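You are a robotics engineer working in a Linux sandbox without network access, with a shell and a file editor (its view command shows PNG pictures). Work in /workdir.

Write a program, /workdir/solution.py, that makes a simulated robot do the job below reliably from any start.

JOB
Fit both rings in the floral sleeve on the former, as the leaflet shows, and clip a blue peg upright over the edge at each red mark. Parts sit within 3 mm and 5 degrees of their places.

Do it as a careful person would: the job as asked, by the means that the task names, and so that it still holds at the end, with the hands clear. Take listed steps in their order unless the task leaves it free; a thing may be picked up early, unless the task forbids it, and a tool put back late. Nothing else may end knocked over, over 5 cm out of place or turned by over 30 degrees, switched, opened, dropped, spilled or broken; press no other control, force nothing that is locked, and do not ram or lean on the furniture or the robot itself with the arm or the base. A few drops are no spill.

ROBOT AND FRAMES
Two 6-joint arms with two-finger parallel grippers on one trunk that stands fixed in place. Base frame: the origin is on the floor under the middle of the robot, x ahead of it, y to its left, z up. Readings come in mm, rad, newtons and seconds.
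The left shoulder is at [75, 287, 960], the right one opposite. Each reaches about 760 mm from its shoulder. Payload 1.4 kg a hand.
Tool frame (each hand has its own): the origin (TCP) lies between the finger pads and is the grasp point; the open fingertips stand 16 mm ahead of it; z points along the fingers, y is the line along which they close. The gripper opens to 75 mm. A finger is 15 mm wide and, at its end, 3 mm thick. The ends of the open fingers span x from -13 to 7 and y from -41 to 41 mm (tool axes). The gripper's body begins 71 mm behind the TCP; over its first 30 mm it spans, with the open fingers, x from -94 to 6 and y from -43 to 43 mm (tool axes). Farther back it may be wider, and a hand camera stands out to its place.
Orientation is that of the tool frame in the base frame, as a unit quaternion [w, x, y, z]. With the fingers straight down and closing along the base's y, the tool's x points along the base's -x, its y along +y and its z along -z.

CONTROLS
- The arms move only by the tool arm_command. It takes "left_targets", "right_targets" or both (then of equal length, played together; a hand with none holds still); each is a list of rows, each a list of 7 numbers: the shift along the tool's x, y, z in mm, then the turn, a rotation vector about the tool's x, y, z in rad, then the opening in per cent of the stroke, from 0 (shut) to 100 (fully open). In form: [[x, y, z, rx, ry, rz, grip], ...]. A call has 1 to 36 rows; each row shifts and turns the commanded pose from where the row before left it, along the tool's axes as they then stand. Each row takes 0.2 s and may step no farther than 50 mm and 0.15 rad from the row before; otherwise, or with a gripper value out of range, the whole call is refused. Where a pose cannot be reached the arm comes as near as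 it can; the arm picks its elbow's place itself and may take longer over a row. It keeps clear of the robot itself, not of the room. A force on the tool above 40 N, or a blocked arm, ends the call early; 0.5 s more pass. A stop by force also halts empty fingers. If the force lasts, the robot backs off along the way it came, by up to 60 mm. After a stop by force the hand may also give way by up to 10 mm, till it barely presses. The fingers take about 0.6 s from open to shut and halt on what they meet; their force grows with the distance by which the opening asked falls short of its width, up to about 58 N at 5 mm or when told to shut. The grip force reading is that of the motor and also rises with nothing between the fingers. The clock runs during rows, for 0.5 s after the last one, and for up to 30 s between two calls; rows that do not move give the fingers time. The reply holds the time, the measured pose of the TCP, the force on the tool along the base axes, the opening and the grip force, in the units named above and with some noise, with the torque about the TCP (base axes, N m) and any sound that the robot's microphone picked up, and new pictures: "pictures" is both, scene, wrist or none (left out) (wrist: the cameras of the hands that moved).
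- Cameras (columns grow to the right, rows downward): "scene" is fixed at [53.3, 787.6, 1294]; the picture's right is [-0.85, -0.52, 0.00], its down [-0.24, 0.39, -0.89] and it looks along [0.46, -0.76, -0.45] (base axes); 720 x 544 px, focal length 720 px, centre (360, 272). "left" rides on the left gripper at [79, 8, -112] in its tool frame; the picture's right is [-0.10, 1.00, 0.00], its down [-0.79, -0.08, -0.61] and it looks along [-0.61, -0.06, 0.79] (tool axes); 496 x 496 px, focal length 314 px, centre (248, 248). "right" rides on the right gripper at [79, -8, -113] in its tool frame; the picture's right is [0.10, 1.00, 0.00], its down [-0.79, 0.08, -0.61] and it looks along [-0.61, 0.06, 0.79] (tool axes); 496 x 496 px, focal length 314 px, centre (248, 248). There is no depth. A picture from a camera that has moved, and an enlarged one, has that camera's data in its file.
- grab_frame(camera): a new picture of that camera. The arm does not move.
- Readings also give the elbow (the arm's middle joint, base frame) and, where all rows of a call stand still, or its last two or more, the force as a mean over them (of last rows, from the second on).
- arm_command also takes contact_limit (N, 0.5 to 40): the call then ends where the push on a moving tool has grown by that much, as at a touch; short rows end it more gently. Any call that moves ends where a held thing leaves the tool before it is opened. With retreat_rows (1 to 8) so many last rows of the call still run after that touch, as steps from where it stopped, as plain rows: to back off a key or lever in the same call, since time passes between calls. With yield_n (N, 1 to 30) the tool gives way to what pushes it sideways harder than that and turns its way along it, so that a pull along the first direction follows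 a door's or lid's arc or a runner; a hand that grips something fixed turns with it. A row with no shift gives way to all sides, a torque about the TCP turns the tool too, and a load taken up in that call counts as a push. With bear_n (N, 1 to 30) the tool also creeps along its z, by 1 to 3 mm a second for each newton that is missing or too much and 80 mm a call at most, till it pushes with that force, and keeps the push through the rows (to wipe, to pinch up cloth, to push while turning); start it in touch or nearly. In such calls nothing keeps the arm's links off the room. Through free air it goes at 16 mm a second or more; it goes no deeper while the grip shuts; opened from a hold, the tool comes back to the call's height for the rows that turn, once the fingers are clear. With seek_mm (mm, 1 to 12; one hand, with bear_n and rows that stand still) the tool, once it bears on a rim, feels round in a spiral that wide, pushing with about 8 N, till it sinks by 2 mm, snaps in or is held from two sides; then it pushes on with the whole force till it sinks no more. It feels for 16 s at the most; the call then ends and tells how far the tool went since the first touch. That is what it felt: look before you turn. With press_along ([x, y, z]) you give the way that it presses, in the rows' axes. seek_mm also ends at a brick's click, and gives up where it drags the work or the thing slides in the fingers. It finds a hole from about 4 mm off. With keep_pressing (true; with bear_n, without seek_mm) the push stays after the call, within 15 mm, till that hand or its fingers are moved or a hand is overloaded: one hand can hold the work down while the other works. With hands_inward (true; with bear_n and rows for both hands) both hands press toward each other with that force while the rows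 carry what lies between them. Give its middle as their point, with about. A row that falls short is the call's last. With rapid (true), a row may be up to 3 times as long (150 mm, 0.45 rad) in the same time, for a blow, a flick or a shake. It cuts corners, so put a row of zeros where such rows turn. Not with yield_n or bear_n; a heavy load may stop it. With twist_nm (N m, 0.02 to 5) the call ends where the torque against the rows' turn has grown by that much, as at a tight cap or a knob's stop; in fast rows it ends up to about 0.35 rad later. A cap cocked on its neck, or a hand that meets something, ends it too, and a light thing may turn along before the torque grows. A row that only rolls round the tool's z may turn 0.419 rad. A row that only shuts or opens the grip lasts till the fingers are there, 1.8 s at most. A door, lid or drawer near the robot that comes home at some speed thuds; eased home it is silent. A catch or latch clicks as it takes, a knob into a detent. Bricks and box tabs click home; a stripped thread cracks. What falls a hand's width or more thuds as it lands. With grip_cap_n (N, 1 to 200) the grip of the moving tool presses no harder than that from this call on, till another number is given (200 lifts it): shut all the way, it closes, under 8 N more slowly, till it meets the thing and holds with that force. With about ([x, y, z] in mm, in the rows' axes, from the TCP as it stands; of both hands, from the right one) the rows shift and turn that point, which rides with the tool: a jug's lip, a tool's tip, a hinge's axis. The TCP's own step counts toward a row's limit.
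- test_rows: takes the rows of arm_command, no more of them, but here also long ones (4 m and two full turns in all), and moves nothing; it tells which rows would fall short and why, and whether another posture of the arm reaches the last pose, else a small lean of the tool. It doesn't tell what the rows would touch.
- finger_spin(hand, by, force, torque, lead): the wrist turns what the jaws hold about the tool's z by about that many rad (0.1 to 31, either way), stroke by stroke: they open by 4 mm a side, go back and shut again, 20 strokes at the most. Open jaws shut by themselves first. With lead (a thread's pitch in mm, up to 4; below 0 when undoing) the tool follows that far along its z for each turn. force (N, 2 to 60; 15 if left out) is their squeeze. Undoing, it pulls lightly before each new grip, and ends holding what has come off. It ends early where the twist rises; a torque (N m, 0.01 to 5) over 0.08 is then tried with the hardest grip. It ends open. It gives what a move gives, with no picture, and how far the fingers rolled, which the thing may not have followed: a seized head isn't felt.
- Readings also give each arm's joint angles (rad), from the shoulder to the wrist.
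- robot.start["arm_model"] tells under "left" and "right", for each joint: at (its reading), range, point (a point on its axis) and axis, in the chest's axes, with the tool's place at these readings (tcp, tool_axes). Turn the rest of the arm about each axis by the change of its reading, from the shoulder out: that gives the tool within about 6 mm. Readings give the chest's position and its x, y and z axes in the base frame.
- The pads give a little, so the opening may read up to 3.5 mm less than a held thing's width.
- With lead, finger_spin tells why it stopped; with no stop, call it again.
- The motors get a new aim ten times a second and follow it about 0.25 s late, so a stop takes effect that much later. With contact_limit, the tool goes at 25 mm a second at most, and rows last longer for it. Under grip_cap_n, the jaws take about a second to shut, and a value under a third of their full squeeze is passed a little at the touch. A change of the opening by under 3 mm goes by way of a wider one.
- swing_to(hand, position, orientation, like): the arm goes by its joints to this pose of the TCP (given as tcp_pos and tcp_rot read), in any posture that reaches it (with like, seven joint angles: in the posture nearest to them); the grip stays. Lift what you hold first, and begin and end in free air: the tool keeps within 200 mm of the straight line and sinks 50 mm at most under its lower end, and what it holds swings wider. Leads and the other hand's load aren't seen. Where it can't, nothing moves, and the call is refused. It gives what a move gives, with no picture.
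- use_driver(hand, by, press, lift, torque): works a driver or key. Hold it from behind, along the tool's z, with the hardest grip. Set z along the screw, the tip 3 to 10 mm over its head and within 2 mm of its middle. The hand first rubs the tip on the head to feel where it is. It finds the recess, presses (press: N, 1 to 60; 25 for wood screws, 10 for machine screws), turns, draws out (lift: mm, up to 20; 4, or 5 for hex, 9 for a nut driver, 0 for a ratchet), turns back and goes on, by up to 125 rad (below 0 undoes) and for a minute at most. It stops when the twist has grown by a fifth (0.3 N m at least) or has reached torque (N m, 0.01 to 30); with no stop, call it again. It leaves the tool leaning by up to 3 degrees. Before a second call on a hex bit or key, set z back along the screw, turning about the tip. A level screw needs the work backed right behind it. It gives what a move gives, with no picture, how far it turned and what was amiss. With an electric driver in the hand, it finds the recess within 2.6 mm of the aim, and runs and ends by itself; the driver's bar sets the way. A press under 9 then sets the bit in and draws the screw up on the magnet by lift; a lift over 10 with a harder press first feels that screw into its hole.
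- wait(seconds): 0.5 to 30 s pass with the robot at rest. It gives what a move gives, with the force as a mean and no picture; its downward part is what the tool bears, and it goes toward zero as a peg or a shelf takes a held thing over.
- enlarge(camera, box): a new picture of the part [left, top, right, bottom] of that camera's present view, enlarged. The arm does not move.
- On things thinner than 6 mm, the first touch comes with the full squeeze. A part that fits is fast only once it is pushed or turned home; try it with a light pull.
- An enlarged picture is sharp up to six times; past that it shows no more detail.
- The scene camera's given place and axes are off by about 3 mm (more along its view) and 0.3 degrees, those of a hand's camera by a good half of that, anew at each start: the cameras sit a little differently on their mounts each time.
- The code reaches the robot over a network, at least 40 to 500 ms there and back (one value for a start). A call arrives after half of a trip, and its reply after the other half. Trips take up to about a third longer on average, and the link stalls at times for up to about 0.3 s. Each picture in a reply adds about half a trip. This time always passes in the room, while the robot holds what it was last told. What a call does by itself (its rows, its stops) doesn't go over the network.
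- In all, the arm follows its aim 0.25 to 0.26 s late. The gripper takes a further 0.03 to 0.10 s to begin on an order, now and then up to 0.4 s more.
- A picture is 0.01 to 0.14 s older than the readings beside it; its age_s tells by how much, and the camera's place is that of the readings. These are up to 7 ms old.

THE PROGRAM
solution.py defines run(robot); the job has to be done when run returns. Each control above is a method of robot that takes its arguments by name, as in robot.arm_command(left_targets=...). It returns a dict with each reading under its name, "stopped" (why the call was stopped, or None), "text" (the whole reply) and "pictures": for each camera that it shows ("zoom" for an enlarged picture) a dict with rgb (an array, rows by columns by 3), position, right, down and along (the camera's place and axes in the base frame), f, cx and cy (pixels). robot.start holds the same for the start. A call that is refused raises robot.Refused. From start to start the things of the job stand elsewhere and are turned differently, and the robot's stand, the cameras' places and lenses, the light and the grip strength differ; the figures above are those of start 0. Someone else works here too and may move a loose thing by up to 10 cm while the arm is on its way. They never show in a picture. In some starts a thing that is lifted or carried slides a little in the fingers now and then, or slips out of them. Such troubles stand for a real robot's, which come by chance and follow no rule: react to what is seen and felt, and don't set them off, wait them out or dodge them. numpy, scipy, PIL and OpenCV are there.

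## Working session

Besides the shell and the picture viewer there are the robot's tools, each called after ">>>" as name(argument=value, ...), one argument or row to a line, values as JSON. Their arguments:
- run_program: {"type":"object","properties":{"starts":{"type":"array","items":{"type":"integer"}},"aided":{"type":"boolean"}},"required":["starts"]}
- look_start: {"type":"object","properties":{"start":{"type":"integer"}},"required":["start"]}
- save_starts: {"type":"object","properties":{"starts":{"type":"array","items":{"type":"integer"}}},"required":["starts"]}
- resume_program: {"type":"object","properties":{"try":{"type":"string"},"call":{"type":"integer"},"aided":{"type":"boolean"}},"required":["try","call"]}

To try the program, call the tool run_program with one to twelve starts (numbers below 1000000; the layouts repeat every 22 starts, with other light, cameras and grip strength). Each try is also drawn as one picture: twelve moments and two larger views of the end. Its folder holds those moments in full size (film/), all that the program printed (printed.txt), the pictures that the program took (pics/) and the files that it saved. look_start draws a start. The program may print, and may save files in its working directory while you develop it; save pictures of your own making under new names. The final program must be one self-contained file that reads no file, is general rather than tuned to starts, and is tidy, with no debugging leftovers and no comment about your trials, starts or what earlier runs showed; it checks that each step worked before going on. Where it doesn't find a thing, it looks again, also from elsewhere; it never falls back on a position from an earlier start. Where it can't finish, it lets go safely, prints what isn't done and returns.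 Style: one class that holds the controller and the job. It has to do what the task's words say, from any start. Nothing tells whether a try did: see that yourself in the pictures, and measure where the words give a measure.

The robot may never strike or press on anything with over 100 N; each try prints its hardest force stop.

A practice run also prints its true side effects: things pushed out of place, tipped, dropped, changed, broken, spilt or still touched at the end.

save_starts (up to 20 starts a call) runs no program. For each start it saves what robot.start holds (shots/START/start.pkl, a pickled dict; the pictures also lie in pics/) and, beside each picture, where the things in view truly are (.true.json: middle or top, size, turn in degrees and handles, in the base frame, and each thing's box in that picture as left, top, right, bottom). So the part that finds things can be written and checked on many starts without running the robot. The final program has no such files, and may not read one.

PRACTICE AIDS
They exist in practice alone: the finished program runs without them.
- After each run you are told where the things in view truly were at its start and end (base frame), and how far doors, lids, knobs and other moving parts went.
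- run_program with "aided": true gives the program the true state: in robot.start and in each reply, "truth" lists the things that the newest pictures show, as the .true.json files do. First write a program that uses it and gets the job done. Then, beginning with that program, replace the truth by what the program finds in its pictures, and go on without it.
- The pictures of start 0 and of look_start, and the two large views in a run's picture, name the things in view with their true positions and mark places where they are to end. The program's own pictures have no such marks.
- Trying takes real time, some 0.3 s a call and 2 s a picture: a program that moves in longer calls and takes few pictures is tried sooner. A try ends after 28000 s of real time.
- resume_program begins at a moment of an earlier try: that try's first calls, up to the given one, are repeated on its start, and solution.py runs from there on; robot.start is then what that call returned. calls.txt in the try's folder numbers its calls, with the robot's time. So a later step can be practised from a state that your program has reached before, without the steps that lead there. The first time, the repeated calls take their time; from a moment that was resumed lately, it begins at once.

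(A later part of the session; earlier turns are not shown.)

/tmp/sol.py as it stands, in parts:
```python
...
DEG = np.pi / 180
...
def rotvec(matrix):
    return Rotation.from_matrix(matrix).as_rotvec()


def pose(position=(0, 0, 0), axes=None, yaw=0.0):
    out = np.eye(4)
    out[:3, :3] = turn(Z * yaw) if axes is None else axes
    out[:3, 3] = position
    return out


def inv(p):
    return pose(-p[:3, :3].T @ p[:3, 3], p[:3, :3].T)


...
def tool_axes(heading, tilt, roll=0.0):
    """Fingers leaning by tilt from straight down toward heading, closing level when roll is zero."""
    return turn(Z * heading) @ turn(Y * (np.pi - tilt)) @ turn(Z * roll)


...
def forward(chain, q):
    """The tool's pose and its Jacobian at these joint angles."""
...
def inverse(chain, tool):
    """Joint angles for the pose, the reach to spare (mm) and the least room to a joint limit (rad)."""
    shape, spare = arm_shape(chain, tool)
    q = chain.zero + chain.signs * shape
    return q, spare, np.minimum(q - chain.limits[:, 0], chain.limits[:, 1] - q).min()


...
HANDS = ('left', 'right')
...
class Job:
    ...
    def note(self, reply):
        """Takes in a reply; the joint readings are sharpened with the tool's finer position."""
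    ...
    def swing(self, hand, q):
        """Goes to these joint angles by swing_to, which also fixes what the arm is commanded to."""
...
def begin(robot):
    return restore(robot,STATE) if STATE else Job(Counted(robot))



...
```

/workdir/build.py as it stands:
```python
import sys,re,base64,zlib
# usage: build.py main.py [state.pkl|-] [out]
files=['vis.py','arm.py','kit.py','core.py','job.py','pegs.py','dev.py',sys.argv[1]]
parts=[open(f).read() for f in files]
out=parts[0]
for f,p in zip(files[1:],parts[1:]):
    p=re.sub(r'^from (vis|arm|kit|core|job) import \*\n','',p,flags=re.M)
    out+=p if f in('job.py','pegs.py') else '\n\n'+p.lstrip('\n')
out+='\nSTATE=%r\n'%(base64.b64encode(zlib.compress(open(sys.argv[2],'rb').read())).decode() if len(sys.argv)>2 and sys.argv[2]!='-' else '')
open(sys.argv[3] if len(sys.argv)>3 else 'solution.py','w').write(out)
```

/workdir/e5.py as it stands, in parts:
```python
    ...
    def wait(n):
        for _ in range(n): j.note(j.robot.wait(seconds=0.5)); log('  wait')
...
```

```bash
cd /workdir; cat runs/020_start0/e.txt
```

```text
swing      t  4.5| dq 1311.2 695.5 -733.9 -1017.3   1.7 583.0 | lead  -9.9  10.0 -18.2   7.6  -5.0  -7.2 | raw  -0.3   1.0   0.9   0.6   0.3   0.1 | dz  18.5 [-3.6, -3.8, -1.0]
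  wait     t  5.8| dq  -6.9  -0.5  -7.7   0.8  -2.0  -0.0 | lead  -3.0  10.5 -10.5   6.8  -3.0  -7.2 | raw  -0.4  -0.5  -0.4  -0.2   0.3   0.1 | dz   3.5 [-2.0, -1.8, -0.7]
  wait     t  7.1| dq  -0.1   0.6  -0.7  -0.1   0.0  -0.0 | lead  -2.9   9.9  -9.8   7.0  -3.0  -7.2 | raw  -0.3   0.9   0.3  -0.1   0.3   0.1 | dz  -0.0 [-0.9, -1.8, -0.8]
  wait     t  8.3| dq  -0.1   0.1  -0.1  -0.1   0.0  -0.0 | lead  -2.8   9.8  -9.7   7.1  -3.0  -7.2 | raw  -0.2   0.8   0.4   0.0   0.3   0.1 | dz   0.0 [-1.5, -2.1, -2.5]
time_s: 8.3
left_tcp_pos: [332.0, 331.0, 1029.3]
left_tcp_rot: [0.128, -0.002, 0.992, 0.002]
left_contact_force: [1.4, 0.1, 1.0]
left_mean force: [1.18, -0.22, 0.85]
left_ft_torque: [0.02, -0.01, 0.05]
left_grip_width: 74.6
left_finger_force: 0.0
left_joint angles: [-0.112, -0.045, 0.0, 1.66, 1.272, 1.546, -0.105]
left_elbow: [68.1, 302.9, 1225.2]
right_tcp_pos: [565.6, 101.9, 1000.4]
right_tcp_rot: [0.483, -0.302, 0.807, 0.154]
right_contact_force: [-1.5, -2.1, -2.5]
right_mean force: [-1.87, -1.55, -0.64]
right_ft_torque: [0.02, 0.03, 0.02]
right_grip_width: 75.1
right_finger_force: 0.0
right_joint angles: [0.677, 0.777, 0.0, 1.007, 0.295, 1.581, -0.044]
right_elbow: [221.8, -170.7, 1150.3]
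chest position: [0.1, 0.2, 959.9]
chest axes: [[1.0, 0.0, 0.0], [0.0, 1.0, 0.0], [0.0, 0.0, 1.0]]
tiny       t  9.3| dq   0.0  -0.1  -0.1   0.0   0.0  -0.0 | lead  -2.8   9.9  -9.6   7.1  -3.0  -7.2 | raw  -0.2   0.9   0.4   0.0   0.3   0.1 | dz   0.1 [-2.4, -1.3, -0.9]
tiny       t 10.3| dq  -0.2   0.6  -1.2   0.5   0.0  -0.0 | lead  -2.7   9.3  -8.4   6.6  -3.0  -7.1 | raw  -0.0   0.3  -0.3  -0.5   0.3   0.2 | dz   0.1 [-1.3, -1.5, -1.4]
tiny       t 11.3| dq   0.0   0.0  -0.0  -0.2   0.1  -0.1 | lead  -2.7   9.3  -8.4   6.8  -3.1  -7.1 | raw  -0.1   0.3  -0.3  -0.3   0.2   0.2 | dz   0.0 [-1.4, -1.3, -0.3]
tiny       t 12.4| dq  -0.1  -0.0  -0.1  -0.1   0.0  -0.0 | lead  -2.6   9.4  -8.2   6.9  -3.1  -7.0 | raw   0.0   0.3  -0.2  -0.2   0.2   0.3 | dz   0.1 [-2.0, -0.6, -0.9]
j6         t 13.4| dq  -0.2   0.0  -0.0  -0.0   0.0  -0.0 | lead  -2.4   9.4  -8.2   6.9  -3.1  -2.0 | raw   0.2   0.3  -0.2  -0.2   0.2   0.3 | dz   0.0 [-1.4, -1.0, -0.6]
j6         t 14.4| dq  -0.2  -1.0  -1.5   3.1   0.1   0.6 | lead  -2.2  10.3  -6.8   3.7  -3.2   2.4 | raw   0.4   1.3   0.3  -0.3   0.0  -0.3 | dz   0.7 [-3.0, -1.5, 0.0]
j6         t 15.4| dq  -1.4   0.7  -1.5   0.1  -3.2   3.7 | lead  -0.8   9.6  -5.2   3.6   0.0   3.6 | raw  -0.2   0.6  -0.2  -0.4   0.3  -0.1 | dz   0.2 [-2.4, -0.9, -0.9]
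j2 -40/6   t 17.4| dq   1.6  -5.3 -10.6  14.2   2.0   3.5 | lead  -2.4 -25.1   5.3 -10.6  -2.0   0.2 | raw   0.3  -0.2  -0.6  -0.6   0.3  -0.5 | dz   5.3 [0.4, -0.5, -2.1]
  wait     t 18.7| dq   0.0  -0.2  -0.1   0.0   0.0  -0.0 | lead  -2.4 -24.9   5.4 -10.6  -2.0   0.2 | raw   0.3   0.0  -0.5  -0.6   0.3  -0.5 | dz   0.2 [-0.7, 1.1, -0.8]
  wait     t 20.1| dq  -0.1  -0.2  -0.3  -0.3   0.1  -0.1 | lead  -2.3 -24.7   5.7 -10.3  -2.1   0.3 | raw   0.3   0.3  -0.3  -0.3   0.2  -0.4 | dz   0.3 [-0.1, 0.5, -1.2]
  wait     t 21.4| dq   0.6   0.2  -1.1  -0.2  -0.2  -0.5 | lead  -2.9 -24.9   6.8 -10.1  -1.8   0.7 | raw  -0.2   0.0  -0.1  -0.2   0.4   0.0 | dz   0.4 [0.9, 0.0, -0.9]
  wait     t 22.7| dq   0.0  -0.3  -0.2   0.0   0.0  -0.0 | lead  -2.9 -24.6   7.0 -10.2  -1.8   0.7 | raw  -0.2   0.3   0.0  -0.2   0.4   0.0 | dz   0.3 [0.3, 0.4, -0.6]
  wait     t 24.0| dq  -0.5  -0.1  -0.2  -0.2   0.2   0.3 | lead  -2.4 -24.5   7.2 -10.0  -2.0   0.4 | raw   0.2   0.4   0.3  -0.0   0.2  -0.3 | dz   0.2 [1.3, 0.5, -1.0]
  wait     t 25.4| dq  -0.1  -0.9   0.7   0.4   0.1  -0.1 | lead  -2.2 -23.6   6.5 -10.4  -2.1   0.5 | raw   0.4   0.3  -0.4  -0.4   0.1  -0.2 | dz   0.2 [0.8, -0.4, 0.1]
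  wait     t 26.7| dq  -0.1  -0.1  -0.2  -0.1   0.0  -0.0 | lead  -2.2 -23.5   6.7 -10.3  -2.1   0.5 | raw   0.5   0.5  -0.3  -0.4   0.1  -0.2 | dz   0.2 [0.6, 0.6, -0.7]
  wait     t 28.0| dq   0.0  -0.2  -0.1   0.0   0.0  -0.0 | lead  -2.2 -23.3   6.8 -10.3  -2.1   0.5 | raw   0.5   0.7  -0.2  -0.4   0.1  -0.2 | dz   0.2 [0.7, 0.6, -0.7]
centre     t 29.4| dq   0.3   1.7   1.3 -10.1   0.1   1.7 | lead  -2.5  -7.0   5.5  -0.2  -2.2  -1.1 | raw   0.1  -0.1  -0.4  -0.3   0.0   0.2 | dz   0.3 [2.2, 1.5, 0.5]
  wait     t 30.8| dq  -0.0   0.1   0.1  -0.0  -0.0   0.0 | lead  -2.5  -7.1   5.5  -0.2  -2.2  -1.1 | raw   0.1  -0.2  -0.5  -0.3   0.0   0.2 | dz  -0.1 [1.4, 0.9, 0.7]
  wait     t 32.1| dq  -0.0   0.1   0.1  -0.0  -0.0   0.0 | lead  -2.5  -7.2   5.4  -0.2  -2.2  -1.1 | raw   0.1  -0.3  -0.5  -0.2   0.0   0.2 | dz  -0.1 [1.1, 1.8, 0.6]
  wait     t 33.4| dq   0.1  -0.1   0.1   0.1  -0.0   0.0 | lead  -2.6  -7.1   5.3  -0.3  -2.2  -1.2 | raw   0.0  -0.2  -0.6  -0.3   0.0   0.1 | dz  -0.0 [1.2, 1.7, 0.5]
tiny       t 34.4| dq  -0.1   0.0   0.1   0.1   0.0  -0.0 | lead  -2.5  -7.2   5.2  -0.4  -2.2  -1.1 | raw   0.1  -0.2  -0.7  -0.4   0.0   0.2 | dz  -0.1 [1.5, 1.7, 1.1]
tiny       t 35.4| dq   0.0   0.0   0.0   0.0   0.0   0.0 | lead  -2.5  -7.1   5.2  -0.4  -2.2  -1.1 | raw   0.1  -0.2  -0.7  -0.4   0.0   0.2 | dz   0.0 [0.9, 1.4, 0.7]
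tiny       t 36.4| dq  -0.0  -0.6   1.2  -0.2  -0.1   0.2 | lead  -2.5  -6.5   4.0  -0.2  -2.2  -1.4 | raw   0.2   0.4   0.0  -0.2   0.1  -0.1 | dz  -0.1 [1.2, 2.2, 0.8]
j2 6       t 37.4| dq  -1.0   0.2   0.1   2.0  -0.6  -0.4 | lead  -1.5  -0.7   3.9  -2.1  -1.5  -0.9 | raw  -0.8   0.2  -0.1  -0.2   0.7   0.4 | dz  -0.6 [0.5, 0.5, 1.0]
  wait     t 38.7| dq  -0.0   0.2   0.1  -0.0  -0.0   0.0 | lead  -1.5  -1.0   3.8  -2.1  -1.5  -0.9 | raw  -0.8  -0.1  -0.2  -0.2   0.7   0.4 | dz  -0.2 [0.5, -0.7, 0.1]
  wait     t 40.0| dq  -0.1  -0.1   0.1   0.1   0.0  -0.0 | lead  -1.4  -0.9   3.7  -2.2  -1.5  -0.9 | raw  -0.7   0.0  -0.2  -0.2   0.7   0.4 | dz  -0.0 [0.7, 0.7, 0.6]
j2 -6      t 41.0| dq   0.5  -0.7   0.2   0.1  -0.0   0.1 | lead  -1.9  -6.2   3.5  -2.3  -1.5  -1.0 | raw  -1.3  -0.3  -0.4  -0.3   0.7   0.3 | dz   0.3 [-0.3, 1.1, 0.0]
  wait     t 42.4| dq   0.0   0.4  -0.2  -0.0   0.0  -0.0 | lead  -1.9  -6.6   3.8  -2.3  -1.5  -1.0 | raw  -1.3   0.3  -0.2  -0.3   0.7   0.3 | dz  -0.1 [1.0, 0.7, 0.0]
  wait     t 43.7| dq  -0.0  -0.3   0.3   0.0  -0.0   0.0 | lead  -1.9  -6.3   3.5  -2.3  -1.5  -1.0 | raw  -1.3  -0.4  -0.5  -0.3   0.8   0.3 | dz   0.1 [0.1, 0.1, 0.4]
j2 6       t 44.8| dq  -0.3   0.3   3.2  -4.6   0.3   0.3 | lead  -1.6  -0.6   0.2   2.3  -1.8  -1.3 | raw  -0.9   0.3   0.3   0.3   0.5  -0.0 | dz  -0.7 [1.3, 0.8, 1.1]
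  wait     t 46.1| dq  -0.0   0.1   0.1  -0.0  -0.0   0.0 | lead  -1.6  -0.7   0.2   2.3  -1.8  -1.3 | raw  -0.9   0.2   0.2   0.3   0.5  -0.0 | dz  -0.1 [1.2, 0.5, 0.4]
  wait     t 47.4| dq  -0.0   0.1   0.1  -0.0  -0.0   0.0 | lead  -1.6  -0.8   0.1   2.3  -1.8  -1.3 | raw  -0.9   0.1   0.2   0.3   0.5  -0.0 | dz  -0.1 [1.6, 1.3, 0.3]
j2 -6      t 48.4| dq   0.4  -0.8   0.4   4.4   0.0  -0.3 | lead  -1.9  -6.0  -0.3  -2.1  -1.8  -1.0 | raw  -1.3  -0.1  -0.2  -0.2   0.5   0.3 | dz  -0.5 [-0.5, 0.2, -0.5]
  wait     t 49.6| dq   0.0  -0.1  -0.1   0.0   0.0  -0.0 | lead  -1.9  -5.9  -0.2  -2.1  -1.8  -1.0 | raw  -1.3  -0.0  -0.1  -0.2   0.5   0.3 | dz   0.1 [0.0, 0.0, -0.5]
  wait     t 51.0| dq   0.0  -0.1  -0.1   0.0   0.0  -0.0 | lead  -1.9  -5.8  -0.2  -2.1  -1.8  -1.0 | raw  -1.3   0.1  -0.1  -0.2   0.5   0.3 | dz   0.1 [0.8, 0.2, 0.5]
j4 8       t 52.0| dq  -0.9   0.1  -0.2   2.8  -1.1   0.3 | lead  -1.0  -5.9   0.0   3.1  -0.7  -1.3 | raw  -0.4  -0.0   0.1   0.0  -0.4  -0.0 | dz  -0.5 [-0.1, -0.6, -0.6]
  wait     t 53.3| dq   0.0  -0.1  -0.1   0.0   0.0  -0.0 | lead  -1.0  -5.8   0.1   3.1  -0.7  -1.3 | raw  -0.4   0.1   0.2   0.0  -0.4  -0.0 | dz   0.1 [-0.4, 0.3, 0.3]
j4 8       t 54.3| dq  -0.1  -0.4   3.1  12.1  -0.5  -0.2 | lead  -0.9  -5.4  -3.0  -1.0  -0.2  -1.2 | raw  -0.3   0.5   0.1  -0.1   0.0   0.1 | dz  -3.4 [-1.5, -0.9, -0.8]
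  wait     t 55.6| dq   0.0  -0.3  -0.2   0.0   0.0  -0.0 | lead  -0.9  -5.1  -2.8  -1.1  -0.2  -1.2 | raw  -0.3   0.8   0.2  -0.1   0.0   0.1 | dz   0.3 [-0.7, -0.5, -0.2]
j4 8       t 56.6| dq  -0.1   0.5   2.0   1.7   0.3  -0.0 | lead  -0.8  -5.6  -4.9   5.2  -0.5  -1.1 | raw  -0.2   0.3   0.2   0.2  -0.2   0.2 | dz  -1.5 [-1.5, -0.8, -0.6]
  wait     t 58.0| dq   0.0  -0.2  -0.1   0.0   0.0  -0.0 | lead  -0.8  -5.4  -4.8   5.2  -0.5  -1.1 | raw  -0.2   0.5   0.3   0.2  -0.2   0.2 | dz   0.2 [0.2, 0.0, -0.3]
j4 8       t 59.0| dq   1.0   0.6  -1.4   4.3   0.8   0.1 | lead  -1.8  -6.0  -3.3   9.0  -1.3  -1.3 | raw  -1.2  -0.1  -0.2  -0.1   0.9   0.0 | dz  -0.5 [1.8, 1.4, -0.3]
  wait     t 60.2| dq   0.1   0.0   0.2   0.3   0.4  -0.0 | lead  -1.9  -6.0  -3.5   8.7  -1.7  -1.2 | raw  -1.3  -0.1  -0.4  -0.4   0.5   0.1 | dz  -0.1 [0.8, 0.9, 0.5]
j4 -8      t 61.3| dq  -1.0  -0.5   1.3  -0.5  -1.6  -0.2 | lead  -0.9  -5.5  -4.7   1.2  -0.2  -1.0 | raw  -0.3   0.4   0.3   0.2   0.1   0.3 | dz  -0.1 [0.9, 0.2, -0.1]
  wait     t 62.6| dq  -0.1  -0.2   0.0   0.1   0.0  -0.0 | lead  -0.8  -5.3  -4.8   1.1  -0.2  -1.0 | raw  -0.2   0.6   0.3   0.1   0.1   0.3 | dz   0.1 [0.6, -0.3, -0.1]
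j4 -8      t 63.6| dq   0.2   0.7  -1.5  -3.8   0.3  -1.3 | lead  -1.0  -6.0  -3.2  -3.1  -0.4   0.3 | raw  -0.3  -0.1  -0.2  -0.1  -0.2  -0.4 | dz   1.0 [-0.3, -0.5, -1.0]
  wait     t 65.0| dq   0.6  -0.2   0.5  -1.4   1.6   0.1 | lead  -1.5  -5.8  -3.7  -1.7  -2.0   0.2 | raw  -0.9   0.1  -0.6  -0.8   0.2  -0.5 | dz   0.2 [1.1, 0.1, 0.2]
j4 -8      t 66.0| dq  -0.5  -0.6   1.0  -2.1   0.2  -0.4 | lead  -1.0  -5.2  -4.7  -7.7  -2.2   0.6 | raw  -0.4   0.7   0.4   0.3   0.0  -0.1 | dz   0.3 [-1.4, 0.2, -1.4]
  wait     t 67.2| dq   0.0  -0.2  -0.1   0.0   0.0  -0.0 | lead  -1.0  -5.0  -4.6  -7.7  -2.2   0.6 | raw  -0.4   0.9   0.5   0.3   0.0  -0.1 | dz   0.2 [-0.1, -0.4, -0.6]
j4 -8      t 68.2| dq   0.8   0.8   1.0 -17.0  -0.5   0.4 | lead  -1.8  -5.8  -5.6   1.4  -1.7   0.2 | raw  -1.2   0.1  -0.5  -0.7   0.6  -0.5 | dz   2.3 [0.8, 0.8, -0.1]
  wait     t 69.5| dq  -0.4  -0.6   1.4  -0.4   0.0  -0.1 | lead  -1.4  -5.2  -6.9   1.8  -1.7   0.3 | raw  -0.8   0.7   0.1  -0.2   0.5  -0.4 | dz  -0.1 [1.1, 1.1, 0.8]
j3 6       t 70.5| dq   0.4   0.8   3.2  -3.2   0.0   1.6 | lead  -1.9  -6.0  -4.1   5.0  -1.7  -1.3 | raw  -1.2  -0.1  -0.1  -0.0   0.5   0.0 | dz  -1.3 [2.0, 1.7, 0.3]
  wait     t 71.8| dq   0.1  -0.5   1.4  -0.5  -0.1  -1.5 | lead  -2.0  -5.5  -5.5   5.5  -1.7   0.2 | raw  -1.4   0.4   0.5   0.4   0.6  -0.5 | dz  -0.2 [1.3, 1.0, -0.1]
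j3 6       t 72.8| dq  -0.7   0.7   4.3   2.0   0.0   1.3 | lead  -1.3  -6.3  -3.8   3.4  -1.7  -1.1 | raw  -0.7  -0.4  -0.7  -0.6   0.5   0.2 | dz  -2.7 [0.4, -0.2, 0.1]
  wait     t 74.1| dq  -0.0  -0.9   1.2  -0.5  -0.1  -0.2 | lead  -1.3  -5.3  -5.1   3.9  -1.7  -0.9 | raw  -0.7   0.6   0.0  -0.1   0.6   0.4 | dz   0.1 [0.2, 0.5, 0.4]
j3 6       t 75.1| dq  -0.7   0.1   2.0   2.1  -1.3   0.1 | lead  -0.7  -5.4  -1.0   1.8  -0.3  -1.0 | raw  -0.0   0.5   0.0  -0.3  -0.1   0.3 | dz  -1.3 [0.9, 1.7, -0.2]
  wait     t 76.5| dq   0.8   0.3   0.2   0.1   1.9  -0.1 | lead  -1.5  -5.7  -1.2   1.7  -2.2  -0.9 | raw  -0.9   0.2  -0.2  -0.3   0.0   0.4 | dz  -0.3 [1.3, 0.3, -0.2]
j3 6       t 77.5| dq  -0.8   0.1   3.0  -0.2  -2.0   0.2 | lead  -0.7  -5.8   1.7   1.9  -0.2  -1.1 | raw  -0.0   0.1  -0.2  -0.1   0.0   0.2 | dz  -1.3 [1.3, 1.3, 0.2]
  wait     t 78.8| dq  -0.1   0.0   0.1   0.1   0.0  -0.0 | lead  -0.6  -5.8   1.6   1.9  -0.2  -1.1 | raw   0.1   0.1  -0.3  -0.2   0.0   0.2 | dz  -0.1 [1.8, 1.0, 0.0]
j3 -6      t 79.8| dq   1.0  -0.4   1.4  -0.3   2.0   0.1 | lead  -1.5  -5.4  -5.8   2.2  -2.2  -1.2 | raw  -0.9   0.5   0.3   0.1   0.1   0.1 | dz  -0.3 [2.5, 1.1, -0.1]
  wait     t 81.2| dq  -0.0   0.1   0.0  -0.2  -0.4   0.1 | lead  -1.5  -5.5  -5.8   2.4  -1.8  -1.3 | raw  -0.9   0.4   0.3   0.3   0.5   0.0 | dz  -0.0 [1.5, 1.3, 0.2]
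j3 -6      t 82.2| dq   0.1  -0.7  -0.4  -0.0  -0.0   0.0 | lead  -1.6  -4.8 -11.4   2.4  -1.8  -1.3 | raw  -1.0   1.1   0.7   0.4   0.5   0.0 | dz   0.6 [1.5, 0.8, -0.1]
  wait     t 83.5| dq   0.2   0.2   0.1   0.0  -0.0   0.0 | lead  -1.8  -5.0 -11.5   2.4  -1.8  -1.3 | raw  -1.2   0.9   0.6   0.4   0.5  -0.0 | dz  -0.2 [1.2, 0.6, 0.8]
j3 -6      t 84.6| dq   1.3  -1.2  -2.5   2.4   0.2  -1.8 | lead  -3.1  -3.8 -14.9   0.0  -1.9   0.5 | raw  -0.5   0.1   0.1  -0.0   0.3  -0.2 | dz   1.4 [1.4, 1.1, 0.3]
  wait     t 85.9| dq  -1.4   0.2  -0.1  -0.4  -0.1   0.2 | lead  -1.7  -4.1 -14.9   0.4  -1.8   0.3 | raw  -1.1  -0.2   0.2   0.4   0.4  -0.4 | dz  -0.0 [0.8, 0.6, -0.6]
j3 -6      t 87.0| dq  -0.0  -0.1  -1.9  -4.7  -0.2  -0.3 | lead  -1.7  -4.0 -19.0   5.1  -1.6   0.5 | raw  -1.0  -0.1   0.1   0.1   0.7  -0.2 | dz   1.8 [0.2, -0.4, 0.3]
  wait     t 88.3| dq   0.0   0.0   0.0   0.0   0.0   0.0 | lead  -1.7  -4.0 -19.0   5.1  -1.6   0.5 | raw  -1.0  -0.1   0.1   0.1   0.7  -0.2 | dz   0.0 [1.4, 0.4, 0.0]
j3 6/4     t 89.9| dq  -0.7  -0.4  -3.5   7.5   0.3  -0.1 | lead  -1.0  -3.6  -9.5  -2.4  -1.9   0.6 | raw  -0.4   0.3  -0.4  -0.4   0.3  -0.1 | dz   0.4 [0.5, 0.1, 0.2]
j3 6/4     t 91.5| dq  -0.0  -0.0   1.5  -2.6  -0.2   0.1 | lead  -1.0  -3.5  -5.0   0.2  -1.7   0.5 | raw  -0.4   0.4   0.1   0.1   0.6  -0.2 | dz  -0.2 [-0.1, 0.0, 0.4]
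j3 6/4     t 93.1| dq  -0.4   0.9   5.5   2.3  -1.2   0.1 | lead  -0.6  -4.4  -4.5  -2.1  -0.5   0.4 | raw   0.1  -0.5  -0.4  -0.1  -0.2  -0.3 | dz  -3.4 [0.6, 0.2, 1.0]
j3 6/4     t 94.7| dq   0.1  -0.9   8.6   1.0   1.5   1.5 | lead  -0.7  -3.5  -7.0  -3.1  -1.9  -1.1 | raw  -0.1   0.4   0.1  -0.1   0.3   0.2 | dz  -3.4 [-0.4, -0.3, -0.6]
j3 -6/4    t 96.3| dq   0.7  -0.5  -3.4   1.7  -0.0  -1.6 | lead  -1.3  -3.0  -9.6  -4.8  -1.9   0.5 | raw  -0.7   0.9   0.4   0.1   0.3  -0.2 | dz   1.5 [0.2, -0.2, -0.9]
j3 -6/4    t 97.9| dq  -0.7   0.1  -7.1  -5.1  -0.1  -0.1 | lead  -0.7  -3.1  -8.6   0.3  -1.8   0.6 | raw  -0.1   0.8   0.5   0.3   0.4  -0.1 | dz   4.0 [0.1, 0.1, -0.9]
j3 -6/4    t 99.6| dq   1.0  -0.0  -6.7   0.3  -0.1   0.0 | lead  -1.6  -3.1  -7.9   0.0  -1.7   0.6 | raw  -1.0   0.8   0.2  -0.0   0.5  -0.1 | dz   2.9 [1.0, 0.5, 0.5]
j3 -6/4    t101.2| dq  -1.5  -1.2 -10.5   3.3  -0.1  -0.1 | lead  -0.1  -1.8  -3.4  -3.3  -1.6   0.7 | raw  -0.5   0.1  -0.3  -0.3   0.6   0.0 | dz   4.8 [-0.7, 0.0, -0.5]
```

```bash
cd /workdir && awk '$1==191||$1==308||$1==433' runs/018_start0/sends.txt | cut -d' ' -f1,11-16; cat > e6.py <<'EOF'
def run(robot):
    j=begin(robot)
    rng=np.random.default_rng(int(robot.start['pictures']['scene']['rgb'].sum())%100000)
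    base={'right':np.array([0.1,0.76,0.99,0.30,1.57,-0.05]),'left':np.array([0.1,0.70,0.95,0.42,1.57,0.05])}
    for h,y in(('left',330),('right',-300)): j.swing(h,inverse(j.arms[h].chain,pose([330,y,1030],tool_axes(0,15*DEG)))[0])
    for h in HANDS: j.swing(h,base[h])
    j.note(j.robot.wait(seconds=0.5))
    out=open('e.txt','w',buffering=1)
    def both(ds,n,kind):
        rows={}; before={h:(j.arms[h].aim,j.arms[h].q) for h in HANDS}
        for h in HANDS:
            a=j.arms[h]; last=forward(a.chain,a.aim)[0]; rows[h+'_targets']=[]
            for k in range(n):
                here=forward(a.chain,a.aim+ds[h]*(k+1)/n)[0]; s=inv(last)@here; last=here
                rows[h+'_targets'].append(np.r_[s[:3,3],rotvec(s[:3,:3]),100].tolist())
            a.aim=a.aim+ds[h]
        j.note(j.robot.arm_command(**rows))
        for i,h in enumerate(HANDS): print(i,kind,n,*before[h][0].round(5),*before[h][1].round(5),*j.arms[h].aim.round(5),*j.arms[h].q.round(5),file=out)
    for block in range(14):
        n=(4,8)[block%2]
        for s in (-1,1):
            both({h:s*np.array([0,0,0.1,-0.1,0,0]) for h in HANDS},n,s)
        for k in range(7):
            ds={}
            for h in HANDS:
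                d=rng.normal(size=6)*[4,14,8,10,8,8]*1e-3-0.3*(j.arms[h].aim-base[h])
                ds[h]=d*(rng.random(6)<[.35,.2,.6,.6,.35,.35])
            both(ds,(1,3)[block//2%2],0)
    out.close()
EOF
python3 build.py e6.py -
```

```text
191 0.4015 0.75361 1.08413 0.55928 1.95681 0.43991
308 0.40794 0.77801 1.02134 0.62123 1.96692 0.43521
433 0.42679 0.74129 1.1282 0.51459 2.02077 0.42887
```

>>> run_program(
  starts=[0,1,2,3,4,9],
  aided=true,
)

```text
start 0: the program ran to its end; ended at 183 s after 131 calls; force stops 0; side effects: none; picture: runs/021_start0/film.png
truly, at the start (base frame, mm): plain ring middle [529.0, 385.0, 767.0], turned -90.0 degrees; floral sleeve middle [634.0, 230.0, 807.0], turned -90.0 degrees; spoked ring middle [629.0, -200.0, 773.0], turned -90.0 degrees; blue peg middle [462.0, -96.0, 806.0], turned 0.0 degrees; blue peg middle [462.0, -127.0, 806.0], turned 0.0 degrees; blue peg middle [462.0, -158.0, 806.0], turned 0.0 degrees; blue peg middle [462.0, -189.0, 806.0], turned 0.0 degrees; blue peg middle [462.0, -220.0, 806.0], turned 0.0 degrees; blue peg middle [462.0, -251.0, 806.0], turned 0.0 degrees; blue peg middle [462.0, -282.0, 806.0], turned 0.0 degrees; blue peg middle [462.0, -313.0, 806.0], turned 0.0 degrees; blue peg middle [462.0, -344.0, 806.0], turned 0.0 degrees; blue peg lever middle [454.0, -344.0, 803.0], turned to 9.7 degrees (shut 0.0, open 15.0); blue peg lever middle [454.0, -313.0, 803.0], turned to 9.7 degrees (shut 0.0, open 15.0); blue peg lever middle [454.0, -282.0, 803.0], turned to 9.7 degrees (shut 0.0, open 15.0); blue peg lever middle [454.0, -251.0, 803.0], turned to 9.7 degrees (shut 0.0, open 15.0)
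truly, at the end (base frame, mm): plain ring middle [529.0, 385.0, 767.0], turned -90.0 degrees; floral sleeve middle [634.0, 230.0, 807.0], turned -90.0 degrees; spoked ring middle [629.0, -200.0, 773.0], turned -90.0 degrees; blue peg middle [462.0, -96.0, 806.0], turned 0.0 degrees; blue peg middle [462.0, -127.0, 806.0], turned 0.0 degrees; blue peg middle [462.0, -158.0, 806.0], turned 0.0 degrees; blue peg middle [462.0, -189.0, 806.0], turned 0.0 degrees; blue peg middle [462.0, -220.0, 806.0], turned 0.0 degrees; blue peg middle [462.0, -251.0, 806.0], turned 0.0 degrees; blue peg middle [462.0, -282.0, 806.0], turned 0.0 degrees; blue peg middle [462.0, -313.0, 806.0], turned 0.0 degrees; blue peg middle [462.0, -344.0, 806.0], turned 0.0 degrees; blue peg lever middle [454.0, -220.0, 803.0], turned to 9.7 degrees (shut 0.0, open 15.0); blue peg lever middle [454.0, -251.0, 803.0], turned to 9.7 degrees (shut 0.0, open 15.0); pegging leaflet middle [875.0, 99.0, 873.0], turned -89.0 degrees; blue peg lever middle [454.0, -189.0, 803.0], turned to 9.7 degrees (shut 0.0, open 15.0)
truly, parts that move: blue peg lever turns from 0 (shut) to 15 (open) degrees: 9.7 at the start, 9.7 to 9.7 on the way, 9.7 at the end; blue peg lever turns from 0 (shut) to 15 (open) degrees: 9.7 at the start, 9.7 to 9.7 on the way, 9.7 at the end; blue peg lever turns from 0 (shut) to 15 (open) degrees: 9.7 at the start, 9.7 to 9.7 on the way, 9.7 at the end; blue peg lever turns from 0 (shut) to 15 (open) degrees: 9.7 at the start, 9.7 to 9.7 on the way, 9.7 at the end; blue peg lever turns from 0 (shut) to 15 (open) degrees: 9.7 at the start, 9.7 to 9.7 on the way, 9.7 at the end; blue peg lever turns from 0 (shut) to 15 (open) degrees: 9.7 at the start, 9.7 to 9.7 on the way, 9.7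 at the end

start 1: the program ran to its end; ended at 150 s after 131 calls; force stops 0; side effects: none; picture: runs/021_start1/film.png
truly, at the start (base frame, mm): plain ring middle [579.0, 285.0, 767.0], turned -90.0 degrees; floral sleeve middle [684.0, 130.0, 807.0], turned -90.0 degrees; spoked ring middle [679.0, -300.0, 773.0], turned -90.0 degrees; blue peg middle [512.0, -196.0, 806.0], turned 0.0 degrees; blue peg middle [512.0, -227.0, 806.0], turned 0.0 degrees; blue peg middle [512.0, -258.0, 806.0], turned 0.0 degrees; blue peg middle [512.0, -289.0, 806.0], turned 0.0 degrees; blue peg middle [512.0, -320.0, 806.0], turned 0.0 degrees; blue peg middle [512.0, -351.0, 806.0], turned 0.0 degrees; blue peg middle [512.0, -382.0, 806.0], turned 0.0 degrees; blue peg middle [512.0, -413.0, 806.0], turned 0.0 degrees; blue peg middle [512.0, -444.0, 806.0], turned 0.0 degrees; blue peg lever middle [504.0, -444.0, 803.0], turned to 9.7 degrees (shut 0.0, open 15.0); blue peg lever middle [504.0, -413.0, 803.0], turned to 9.7 degrees (shut 0.0, open 15.0); blue peg lever middle [504.0, -382.0, 803.0], turned to 9.7 degrees (shut 0.0, open 15.0); blue peg lever middle [504.0, -351.0, 803.0], turned to 9.7 degrees (shut 0.0, open 15.0)
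truly, at the end (base frame, mm): plain ring middle [579.0, 285.0, 767.0], turned -90.0 degrees; floral sleeve middle [684.0, 130.0, 807.0], turned -90.0 degrees; spoked ring middle [679.0, -300.0, 773.0], turned -90.0 degrees; blue peg middle [512.0, -196.0, 806.0], turned 0.0 degrees; blue peg middle [512.0, -227.0, 806.0], turned 0.0 degrees; blue peg middle [512.0, -258.0, 806.0], turned 0.0 degrees; blue peg middle [512.0, -289.0, 806.0], turned 0.0 degrees; blue peg middle [512.0, -320.0, 806.0], turned 0.0 degrees; blue peg middle [512.0, -351.0, 806.0], turned 0.0 degrees; blue peg middle [512.0, -382.0, 806.0], turned 0.0 degrees; blue peg middle [512.0, -413.0, 806.0], turned 0.0 degrees; blue peg middle [512.0, -444.0, 806.0], turned 0.0 degrees; blue peg lever middle [504.0, -227.0, 803.0], turned to 9.7 degrees (shut 0.0, open 15.0); blue peg lever middle [504.0, -258.0, 803.0], turned to 9.7 degrees (shut 0.0, open 15.0); blue peg lever middle [504.0, -196.0, 803.0], turned to 9.7 degrees (shut 0.0, open 15.0); blue peg lever middle [504.0, -289.0, 803.0], turned to 9.7 degrees (shut 0.0, open 15.0)
truly, parts that move: blue peg lever turns from 0 (shut) to 15 (open) degrees: 9.7 at the start, 9.7 to 9.7 on the way, 9.7 at the end; blue peg lever turns from 0 (shut) to 15 (open) degrees: 9.7 at the start, 9.7 to 9.7 on the way, 9.7 at the end; blue peg lever turns from 0 (shut) to 15 (open) degrees: 9.7 at the start, 9.7 to 9.7 on the way, 9.7 at the end; blue peg lever turns from 0 (shut) to 15 (open) degrees: 9.7 at the start, 9.7 to 9.7 on the way, 9.7 at the end; blue peg lever turns from 0 (shut) to 15 (open) degrees: 9.7 at the start, 9.7 to 9.7 on the way, 9.7 at the end; blue peg lever turns from 0 (shut) to 15 (open) degrees: 9.7 at the start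, 9.7 to 9.7 on the way, 9.7 at the end; blue peg lever turns from 0 (shut) to 15 (open) degrees: 9.7 at the start, 9.7 to 9.7 on the way, 9.7 at the end; blue peg lever turns from 0 (shut) to 15 (open) degrees: 9.7 at the start, 9.7 to 9.7 on the way, 9.7 at the end

start 2: the program ran to its end; ended at 167 s after 131 calls; force stops 0; side effects: none; picture: runs/021_start2/film.png
truly, at the start (base frame, mm): plain ring middle [529.0, 335.0, 767.0], turned -90.0 degrees; floral sleeve middle [634.0, 180.0, 807.0], turned -90.0 degrees; spoked ring middle [629.0, -250.0, 773.0], turned -90.0 degrees; blue peg middle [462.0, -146.0, 806.0], turned 0.0 degrees; blue peg middle [462.0, -177.0, 806.0], turned 0.0 degrees; blue peg middle [462.0, -208.0, 806.0], turned 0.0 degrees; blue peg middle [462.0, -239.0, 806.0], turned 0.0 degrees; blue peg middle [462.0, -270.0, 806.0], turned 0.0 degrees; blue peg middle [462.0, -301.0, 806.0], turned 0.0 degrees; blue peg middle [462.0, -332.0, 806.0], turned 0.0 degrees; blue peg middle [462.0, -363.0, 806.0], turned 0.0 degrees; blue peg middle [462.0, -394.0, 806.0], turned 0.0 degrees; blue peg lever middle [454.0, -394.0, 803.0], turned to 9.7 degrees (shut 0.0, open 15.0); blue peg lever middle [454.0, -363.0, 803.0], turned to 9.7 degrees (shut 0.0, open 15.0); blue peg lever middle [454.0, -332.0, 803.0], turned to 9.7 degrees (shut 0.0, open 15.0); blue peg lever middle [454.0, -146.0, 803.0], turned to 9.7 degrees (shut 0.0, open 15.0)
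truly, at the end (base frame, mm): plain ring middle [529.0, 335.0, 767.0], turned -90.0 degrees; floral sleeve middle [634.0, 180.0, 807.0], turned -90.0 degrees; spoked ring middle [629.0, -250.0, 773.0], turned -90.0 degrees; blue peg middle [462.0, -146.0, 806.0], turned 0.0 degrees; blue peg middle [462.0, -177.0, 806.0], turned 0.0 degrees; blue peg middle [462.0, -208.0, 806.0], turned 0.0 degrees; blue peg middle [462.0, -239.0, 806.0], turned 0.0 degrees; blue peg middle [462.0, -270.0, 806.0], turned 0.0 degrees; blue peg middle [462.0, -301.0, 806.0], turned 0.0 degrees; blue peg middle [462.0, -332.0, 806.0], turned 0.0 degrees; blue peg middle [462.0, -363.0, 806.0], turned 0.0 degrees; blue peg middle [462.0, -394.0, 806.0], turned 0.0 degrees; pegging leaflet middle [917.0, -90.0, 873.0], turned -100.0 degrees; blue peg lever middle [454.0, -239.0, 803.0], turned to 9.7 degrees (shut 0.0, open 15.0); blue peg lever middle [454.0, -208.0, 803.0], turned to 9.7 degrees (shut 0.0, open 15.0); blue peg lever middle [454.0, -270.0, 803.0], turned to 9.7 degrees (shut 0.0, open 15.0)
truly, parts that move: blue peg lever turns from 0 (shut) to 15 (open) degrees: 9.7 at the start, 9.7 to 9.7 on the way, 9.7 at the end; blue peg lever turns from 0 (shut) to 15 (open) degrees: 9.7 at the start, 9.7 to 9.7 on the way, 9.7 at the end; blue peg lever turns from 0 (shut) to 15 (open) degrees: 9.7 at the start, 9.7 to 9.7 on the way, 9.7 at the end; blue peg lever turns from 0 (shut) to 15 (open) degrees: 9.7 at the start, 9.7 to 9.7 on the way, 9.7 at the end; blue peg lever turns from 0 (shut) to 15 (open) degrees: 9.7 at the start, 9.7 to 9.7 on the way, 9.7 at the end; blue peg lever turns from 0 (shut) to 15 (open) degrees: 9.7 at the start, 9.7 to 9.7 on the way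, 9.7 at the end; blue peg lever turns from 0 (shut) to 15 (open) degrees: 9.7 at the start, 9.7 to 9.7 on the way, 9.7 at the end; blue peg lever turns from 0 (shut) to 15 (open) degrees: 9.7 at the start, 9.7 to 9.7 on the way, 9.7 at the end

start 3: the program ran to its end; ended at 151 s after 131 calls; force stops 0; side effects: none; picture: runs/021_start3/film.png
truly, at the start (base frame, mm): plain ring middle [429.0, 235.0, 767.0], turned -90.0 degrees; floral sleeve middle [534.0, 80.0, 807.0], turned -90.0 degrees; spoked ring middle [529.0, -350.0, 773.0], turned -90.0 degrees; blue peg middle [362.0, -246.0, 806.0], turned 0.0 degrees; blue peg middle [362.0, -277.0, 806.0], turned 0.0 degrees; blue peg middle [362.0, -308.0, 806.0], turned 0.0 degrees; blue peg middle [362.0, -339.0, 806.0], turned 0.0 degrees; blue peg middle [362.0, -370.0, 806.0], turned 0.0 degrees; blue peg middle [362.0, -401.0, 806.0], turned 0.0 degrees; blue peg middle [362.0, -432.0, 806.0], turned 0.0 degrees; blue peg middle [362.0, -463.0, 806.0], turned 0.0 degrees; blue peg middle [362.0, -494.0, 806.0], turned 0.0 degrees; blue peg lever middle [354.0, -339.0, 803.0], turned to 9.7 degrees (shut 0.0, open 15.0); blue peg lever middle [354.0, -308.0, 803.0], turned to 9.7 degrees (shut 0.0, open 15.0); blue peg lever middle [354.0, -370.0, 803.0], turned to 9.7 degrees (shut 0.0, open 15.0); blue peg lever middle [354.0, -277.0, 803.0], turned to 9.7 degrees (shut 0.0, open 15.0)
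truly, at the end (base frame, mm): plain ring middle [429.0, 235.0, 767.0], turned -90.0 degrees; floral sleeve middle [534.0, 80.0, 807.0], turned -90.0 degrees; spoked ring middle [529.0, -350.0, 773.0], turned -90.0 degrees; blue peg middle [362.0, -246.0, 806.0], turned 0.0 degrees; blue peg middle [362.0, -277.0, 806.0], turned 0.0 degrees; blue peg middle [362.0, -308.0, 806.0], turned 0.0 degrees; blue peg middle [362.0, -339.0, 806.0], turned 0.0 degrees; blue peg middle [362.0, -370.0, 806.0], turned 0.0 degrees; blue peg middle [362.0, -401.0, 806.0], turned 0.0 degrees; blue peg middle [362.0, -432.0, 806.0], turned 0.0 degrees; blue peg middle [362.0, -463.0, 806.0], turned 0.0 degrees; blue peg middle [362.0, -494.0, 806.0], turned 0.0 degrees; pegging leaflet middle [836.0, -17.0, 873.0], turned -81.0 degrees; shade former middle [534.0, -110.0, 820.0], turned -90.0 degrees; pegging board middle [479.0, -110.0, 766.0], turned -90.0 degrees; blue peg lever middle [354.0, -246.0, 803.0], turned to 9.7 degrees (shut 0.0, open 15.0)
truly, parts that move: blue peg lever turns from 0 (shut) to 15 (open) degrees: 9.7 at the start, 9.7 to 9.7 on the way, 9.7 at the end; blue peg lever turns from 0 (shut) to 15 (open) degrees: 9.7 at the start, 9.7 to 9.7 on the way, 9.7 at the end; blue peg lever turns from 0 (shut) to 15 (open) degrees: 9.7 at the start, 9.7 to 9.7 on the way, 9.7 at the end; blue peg lever turns from 0 (shut) to 15 (open) degrees: 9.7 at the start, 9.7 to 9.7 on the way, 9.7 at the end; blue peg lever turns from 0 (shut) to 15 (open) degrees: 9.7 at the start, 9.7 to 9.7 on the way, 9.7 at the end; blue peg lever turns from 0 (shut) to 15 (open) degrees: 9.7 at the start, 9.7 to 9.7 on the way, 9.7 at the end

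start 4: the program ran to its end; ended at 195 s after 131 calls; force stops 0; side effects: none; picture: runs/021_start4/film.png
truly, at the start (base frame, mm): plain ring middle [529.0, 285.0, 767.0], turned -90.0 degrees; floral sleeve middle [634.0, 130.0, 807.0], turned -90.0 degrees; spoked ring middle [629.0, -300.0, 773.0], turned -90.0 degrees; blue peg middle [462.0, -196.0, 806.0], turned 0.0 degrees; blue peg middle [462.0, -227.0, 806.0], turned 0.0 degrees; blue peg middle [462.0, -258.0, 806.0], turned 0.0 degrees; blue peg middle [462.0, -289.0, 806.0], turned 0.0 degrees; blue peg middle [462.0, -382.0, 806.0], turned 0.0 degrees; blue peg middle [462.0, -413.0, 806.0], turned 0.0 degrees; blue peg middle [462.0, -444.0, 806.0], turned 0.0 degrees; blue peg lever middle [454.0, -444.0, 803.0], turned to 9.7 degrees (shut 0.0, open 15.0); blue peg lever middle [454.0, -413.0, 803.0], turned to 9.7 degrees (shut 0.0, open 15.0); blue peg lever middle [454.0, -382.0, 803.0], turned to 9.7 degrees (shut 0.0, open 15.0); blue peg lever middle [454.0, -351.0, 803.0], turned to 9.7 degrees (shut 0.0, open 15.0); blue peg lever middle [454.0, -196.0, 803.0], turned to 9.7 degrees (shut 0.0, open 15.0); blue peg lever middle [454.0, -320.0, 803.0], turned to 9.7 degrees (shut 0.0, open 15.0)
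truly, at the end (base frame, mm): plain ring middle [529.0, 285.0, 767.0], turned -90.0 degrees; floral sleeve middle [634.0, 130.0, 807.0], turned -90.0 degrees; spoked ring middle [629.0, -300.0, 773.0], turned -90.0 degrees; blue peg middle [462.0, -196.0, 806.0], turned 0.0 degrees; blue peg middle [462.0, -227.0, 806.0], turned 0.0 degrees; blue peg middle [462.0, -258.0, 806.0], turned 0.0 degrees; blue peg middle [462.0, -289.0, 806.0], turned 0.0 degrees; shade former middle [634.0, -60.0, 820.0], turned -90.0 degrees; blue peg lever middle [454.0, -227.0, 803.0], turned to 9.7 degrees (shut 0.0, open 15.0); blue peg lever middle [454.0, -258.0, 803.0], turned to 9.7 degrees (shut 0.0, open 15.0); blue peg lever middle [454.0, -196.0, 803.0], turned to 9.7 degrees (shut 0.0, open 15.0); blue peg lever middle [454.0, -289.0, 803.0], turned to 9.7 degrees (shut 0.0, open 15.0); pegging leaflet middle [950.0, -116.0, 873.0], turned -83.0 degrees; blue peg lever middle [454.0, -320.0, 803.0], turned to 9.7 degrees (shut 0.0, open 15.0); blue peg lever middle [454.0, -351.0, 803.0], turned to 9.7 degrees (shut 0.0, open 15.0); pegging board middle [579.0, -60.0, 766.0], turned -90.0 degrees
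truly, parts that move: blue peg lever turns from 0 (shut) to 15 (open) degrees: 9.7 at the start, 9.7 to 9.7 on the way, 9.7 at the end; blue peg lever turns from 0 (shut) to 15 (open) degrees: 9.7 at the start, 9.7 to 9.7 on the way, 9.7 at the end; blue peg lever turns from 0 (shut) to 15 (open) degrees: 9.7 at the start, 9.7 to 9.7 on the way, 9.7 at the end; blue peg lever turns from 0 (shut) to 15 (open) degrees: 9.7 at the start, 9.7 to 9.7 on the way, 9.7 at the end; blue peg lever turns from 0 (shut) to 15 (open) degrees: 9.7 at the start, 9.7 to 9.7 on the way, 9.7 at the end; blue peg lever turns from 0 (shut) to 15 (open) degrees: 9.7 at the start, 9.7 to 9.7 on the way, 9.7 at the end; blue peg lever turns from 0 (shut) to 15 (open) degrees: 9.7 at the start, 9.7 to 9.7 on the way, 9.7 at the end; blue peg lever turns from 0 (shut) to 15 (open) degrees: 9.7 at the start, 9.7 to 9.7 on the way, 9.7 at the end

start 9: the program ran to its end; ended at 193 s after 131 calls; force stops 0; side effects: none; picture: runs/021_start9/film.png
truly, at the start (base frame, mm): plain ring middle [479.0, 235.0, 767.0], turned -90.0 degrees; floral sleeve middle [584.0, 80.0, 807.0], turned -90.0 degrees; spoked ring middle [579.0, -350.0, 773.0], turned -90.0 degrees; blue peg middle [412.0, -246.0, 806.0], turned 0.0 degrees; blue peg middle [412.0, -277.0, 806.0], turned 0.0 degrees; blue peg middle [412.0, -308.0, 806.0], turned 0.0 degrees; blue peg middle [412.0, -370.0, 806.0], turned 0.0 degrees; blue peg middle [412.0, -432.0, 806.0], turned 0.0 degrees; blue peg middle [412.0, -463.0, 806.0], turned 0.0 degrees; blue peg middle [412.0, -494.0, 806.0], turned 0.0 degrees; blue peg lever middle [404.0, -494.0, 803.0], turned to 9.7 degrees (shut 0.0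, open 15.0); blue peg lever middle [404.0, -463.0, 803.0], turned to 9.7 degrees (shut 0.0, open 15.0); blue peg lever middle [404.0, -432.0, 803.0], turned to 9.7 degrees (shut 0.0, open 15.0); blue peg lever middle [404.0, -401.0, 803.0], turned to 9.7 degrees (shut 0.0, open 15.0); blue peg lever middle [404.0, -370.0, 803.0], turned to 9.7 degrees (shut 0.0, open 15.0); blue peg lever middle [404.0, -339.0, 803.0], turned to 9.7 degrees (shut 0.0, open 15.0)
truly, at the end (base frame, mm): plain ring middle [479.0, 235.0, 767.0], turned -90.0 degrees; floral sleeve middle [584.0, 80.0, 807.0], turned -90.0 degrees; spoked ring middle [579.0, -350.0, 773.0], turned -90.0 degrees; blue peg middle [412.0, -246.0, 806.0], turned 0.0 degrees; blue peg middle [412.0, -277.0, 806.0], turned 0.0 degrees; blue peg middle [412.0, -308.0, 806.0], turned 0.0 degrees; blue peg middle [412.0, -370.0, 806.0], turned 0.0 degrees; blue peg middle [412.0, -432.0, 806.0], turned 0.0 degrees; blue peg middle [412.0, -463.0, 806.0], turned 0.0 degrees; blue peg middle [412.0, -494.0, 806.0], turned 0.0 degrees; shade former middle [584.0, -110.0, 820.0], turned -90.0 degrees; pegging board middle [529.0, -110.0, 766.0], turned -90.0 degrees; pegging leaflet middle [901.0, -22.0, 873.0], turned -85.0 degrees; blue peg lever middle [404.0, -246.0, 803.0], turned to 9.7 degrees (shut 0.0, open 15.0); blue peg lever middle [404.0, -277.0, 803.0], turned to 9.7 degrees (shut 0.0, open 15.0); blue peg lever middle [404.0, -308.0, 803.0], turned to 9.7 degrees (shut 0.0, open 15.0)
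truly, parts that move: blue peg lever turns from 0 (shut) to 15 (open) degrees: 9.7 at the start, 9.7 to 9.7 on the way, 9.7 at the end; blue peg lever turns from 0 (shut) to 15 (open) degrees: 9.7 at the start, 9.7 to 9.7 on the way, 9.7 at the end; blue peg lever turns from 0 (shut) to 15 (open) degrees: 9.7 at the start, 9.7 to 9.7 on the way, 9.7 at the end; blue peg lever turns from 0 (shut) to 15 (open) degrees: 9.7 at the start, 9.7 to 9.7 on the way, 9.7 at the end; blue peg lever turns from 0 (shut) to 15 (open) degrees: 9.7 at the start, 9.7 to 9.7 on the way, 9.7 at the end; blue peg lever turns from 0 (shut) to 15 (open) degrees: 9.7 at the start, 9.7 to 9.7 on the way, 9.7 at the end; blue peg lever turns from 0 (shut) to 15 (open) degrees: 9.7 at the start, 9.7 to 9.7 on the way, 9.7 at the end; blue peg lever turns from 0 (shut) to 15 (open) degrees: 9.7 at the start, 9.7 to 9.7 on the way, 9.7 at the end
```

```bash
cd /workdir; wc -l runs/021*/e.txt
```

```text
   252 runs/021_start0/e.txt
   252 runs/021_start1/e.txt
   252 runs/021_start2/e.txt
   252 runs/021_start3/e.txt
   252 runs/021_start4/e.txt
   252 runs/021_start9/e.txt
  1512 total
```

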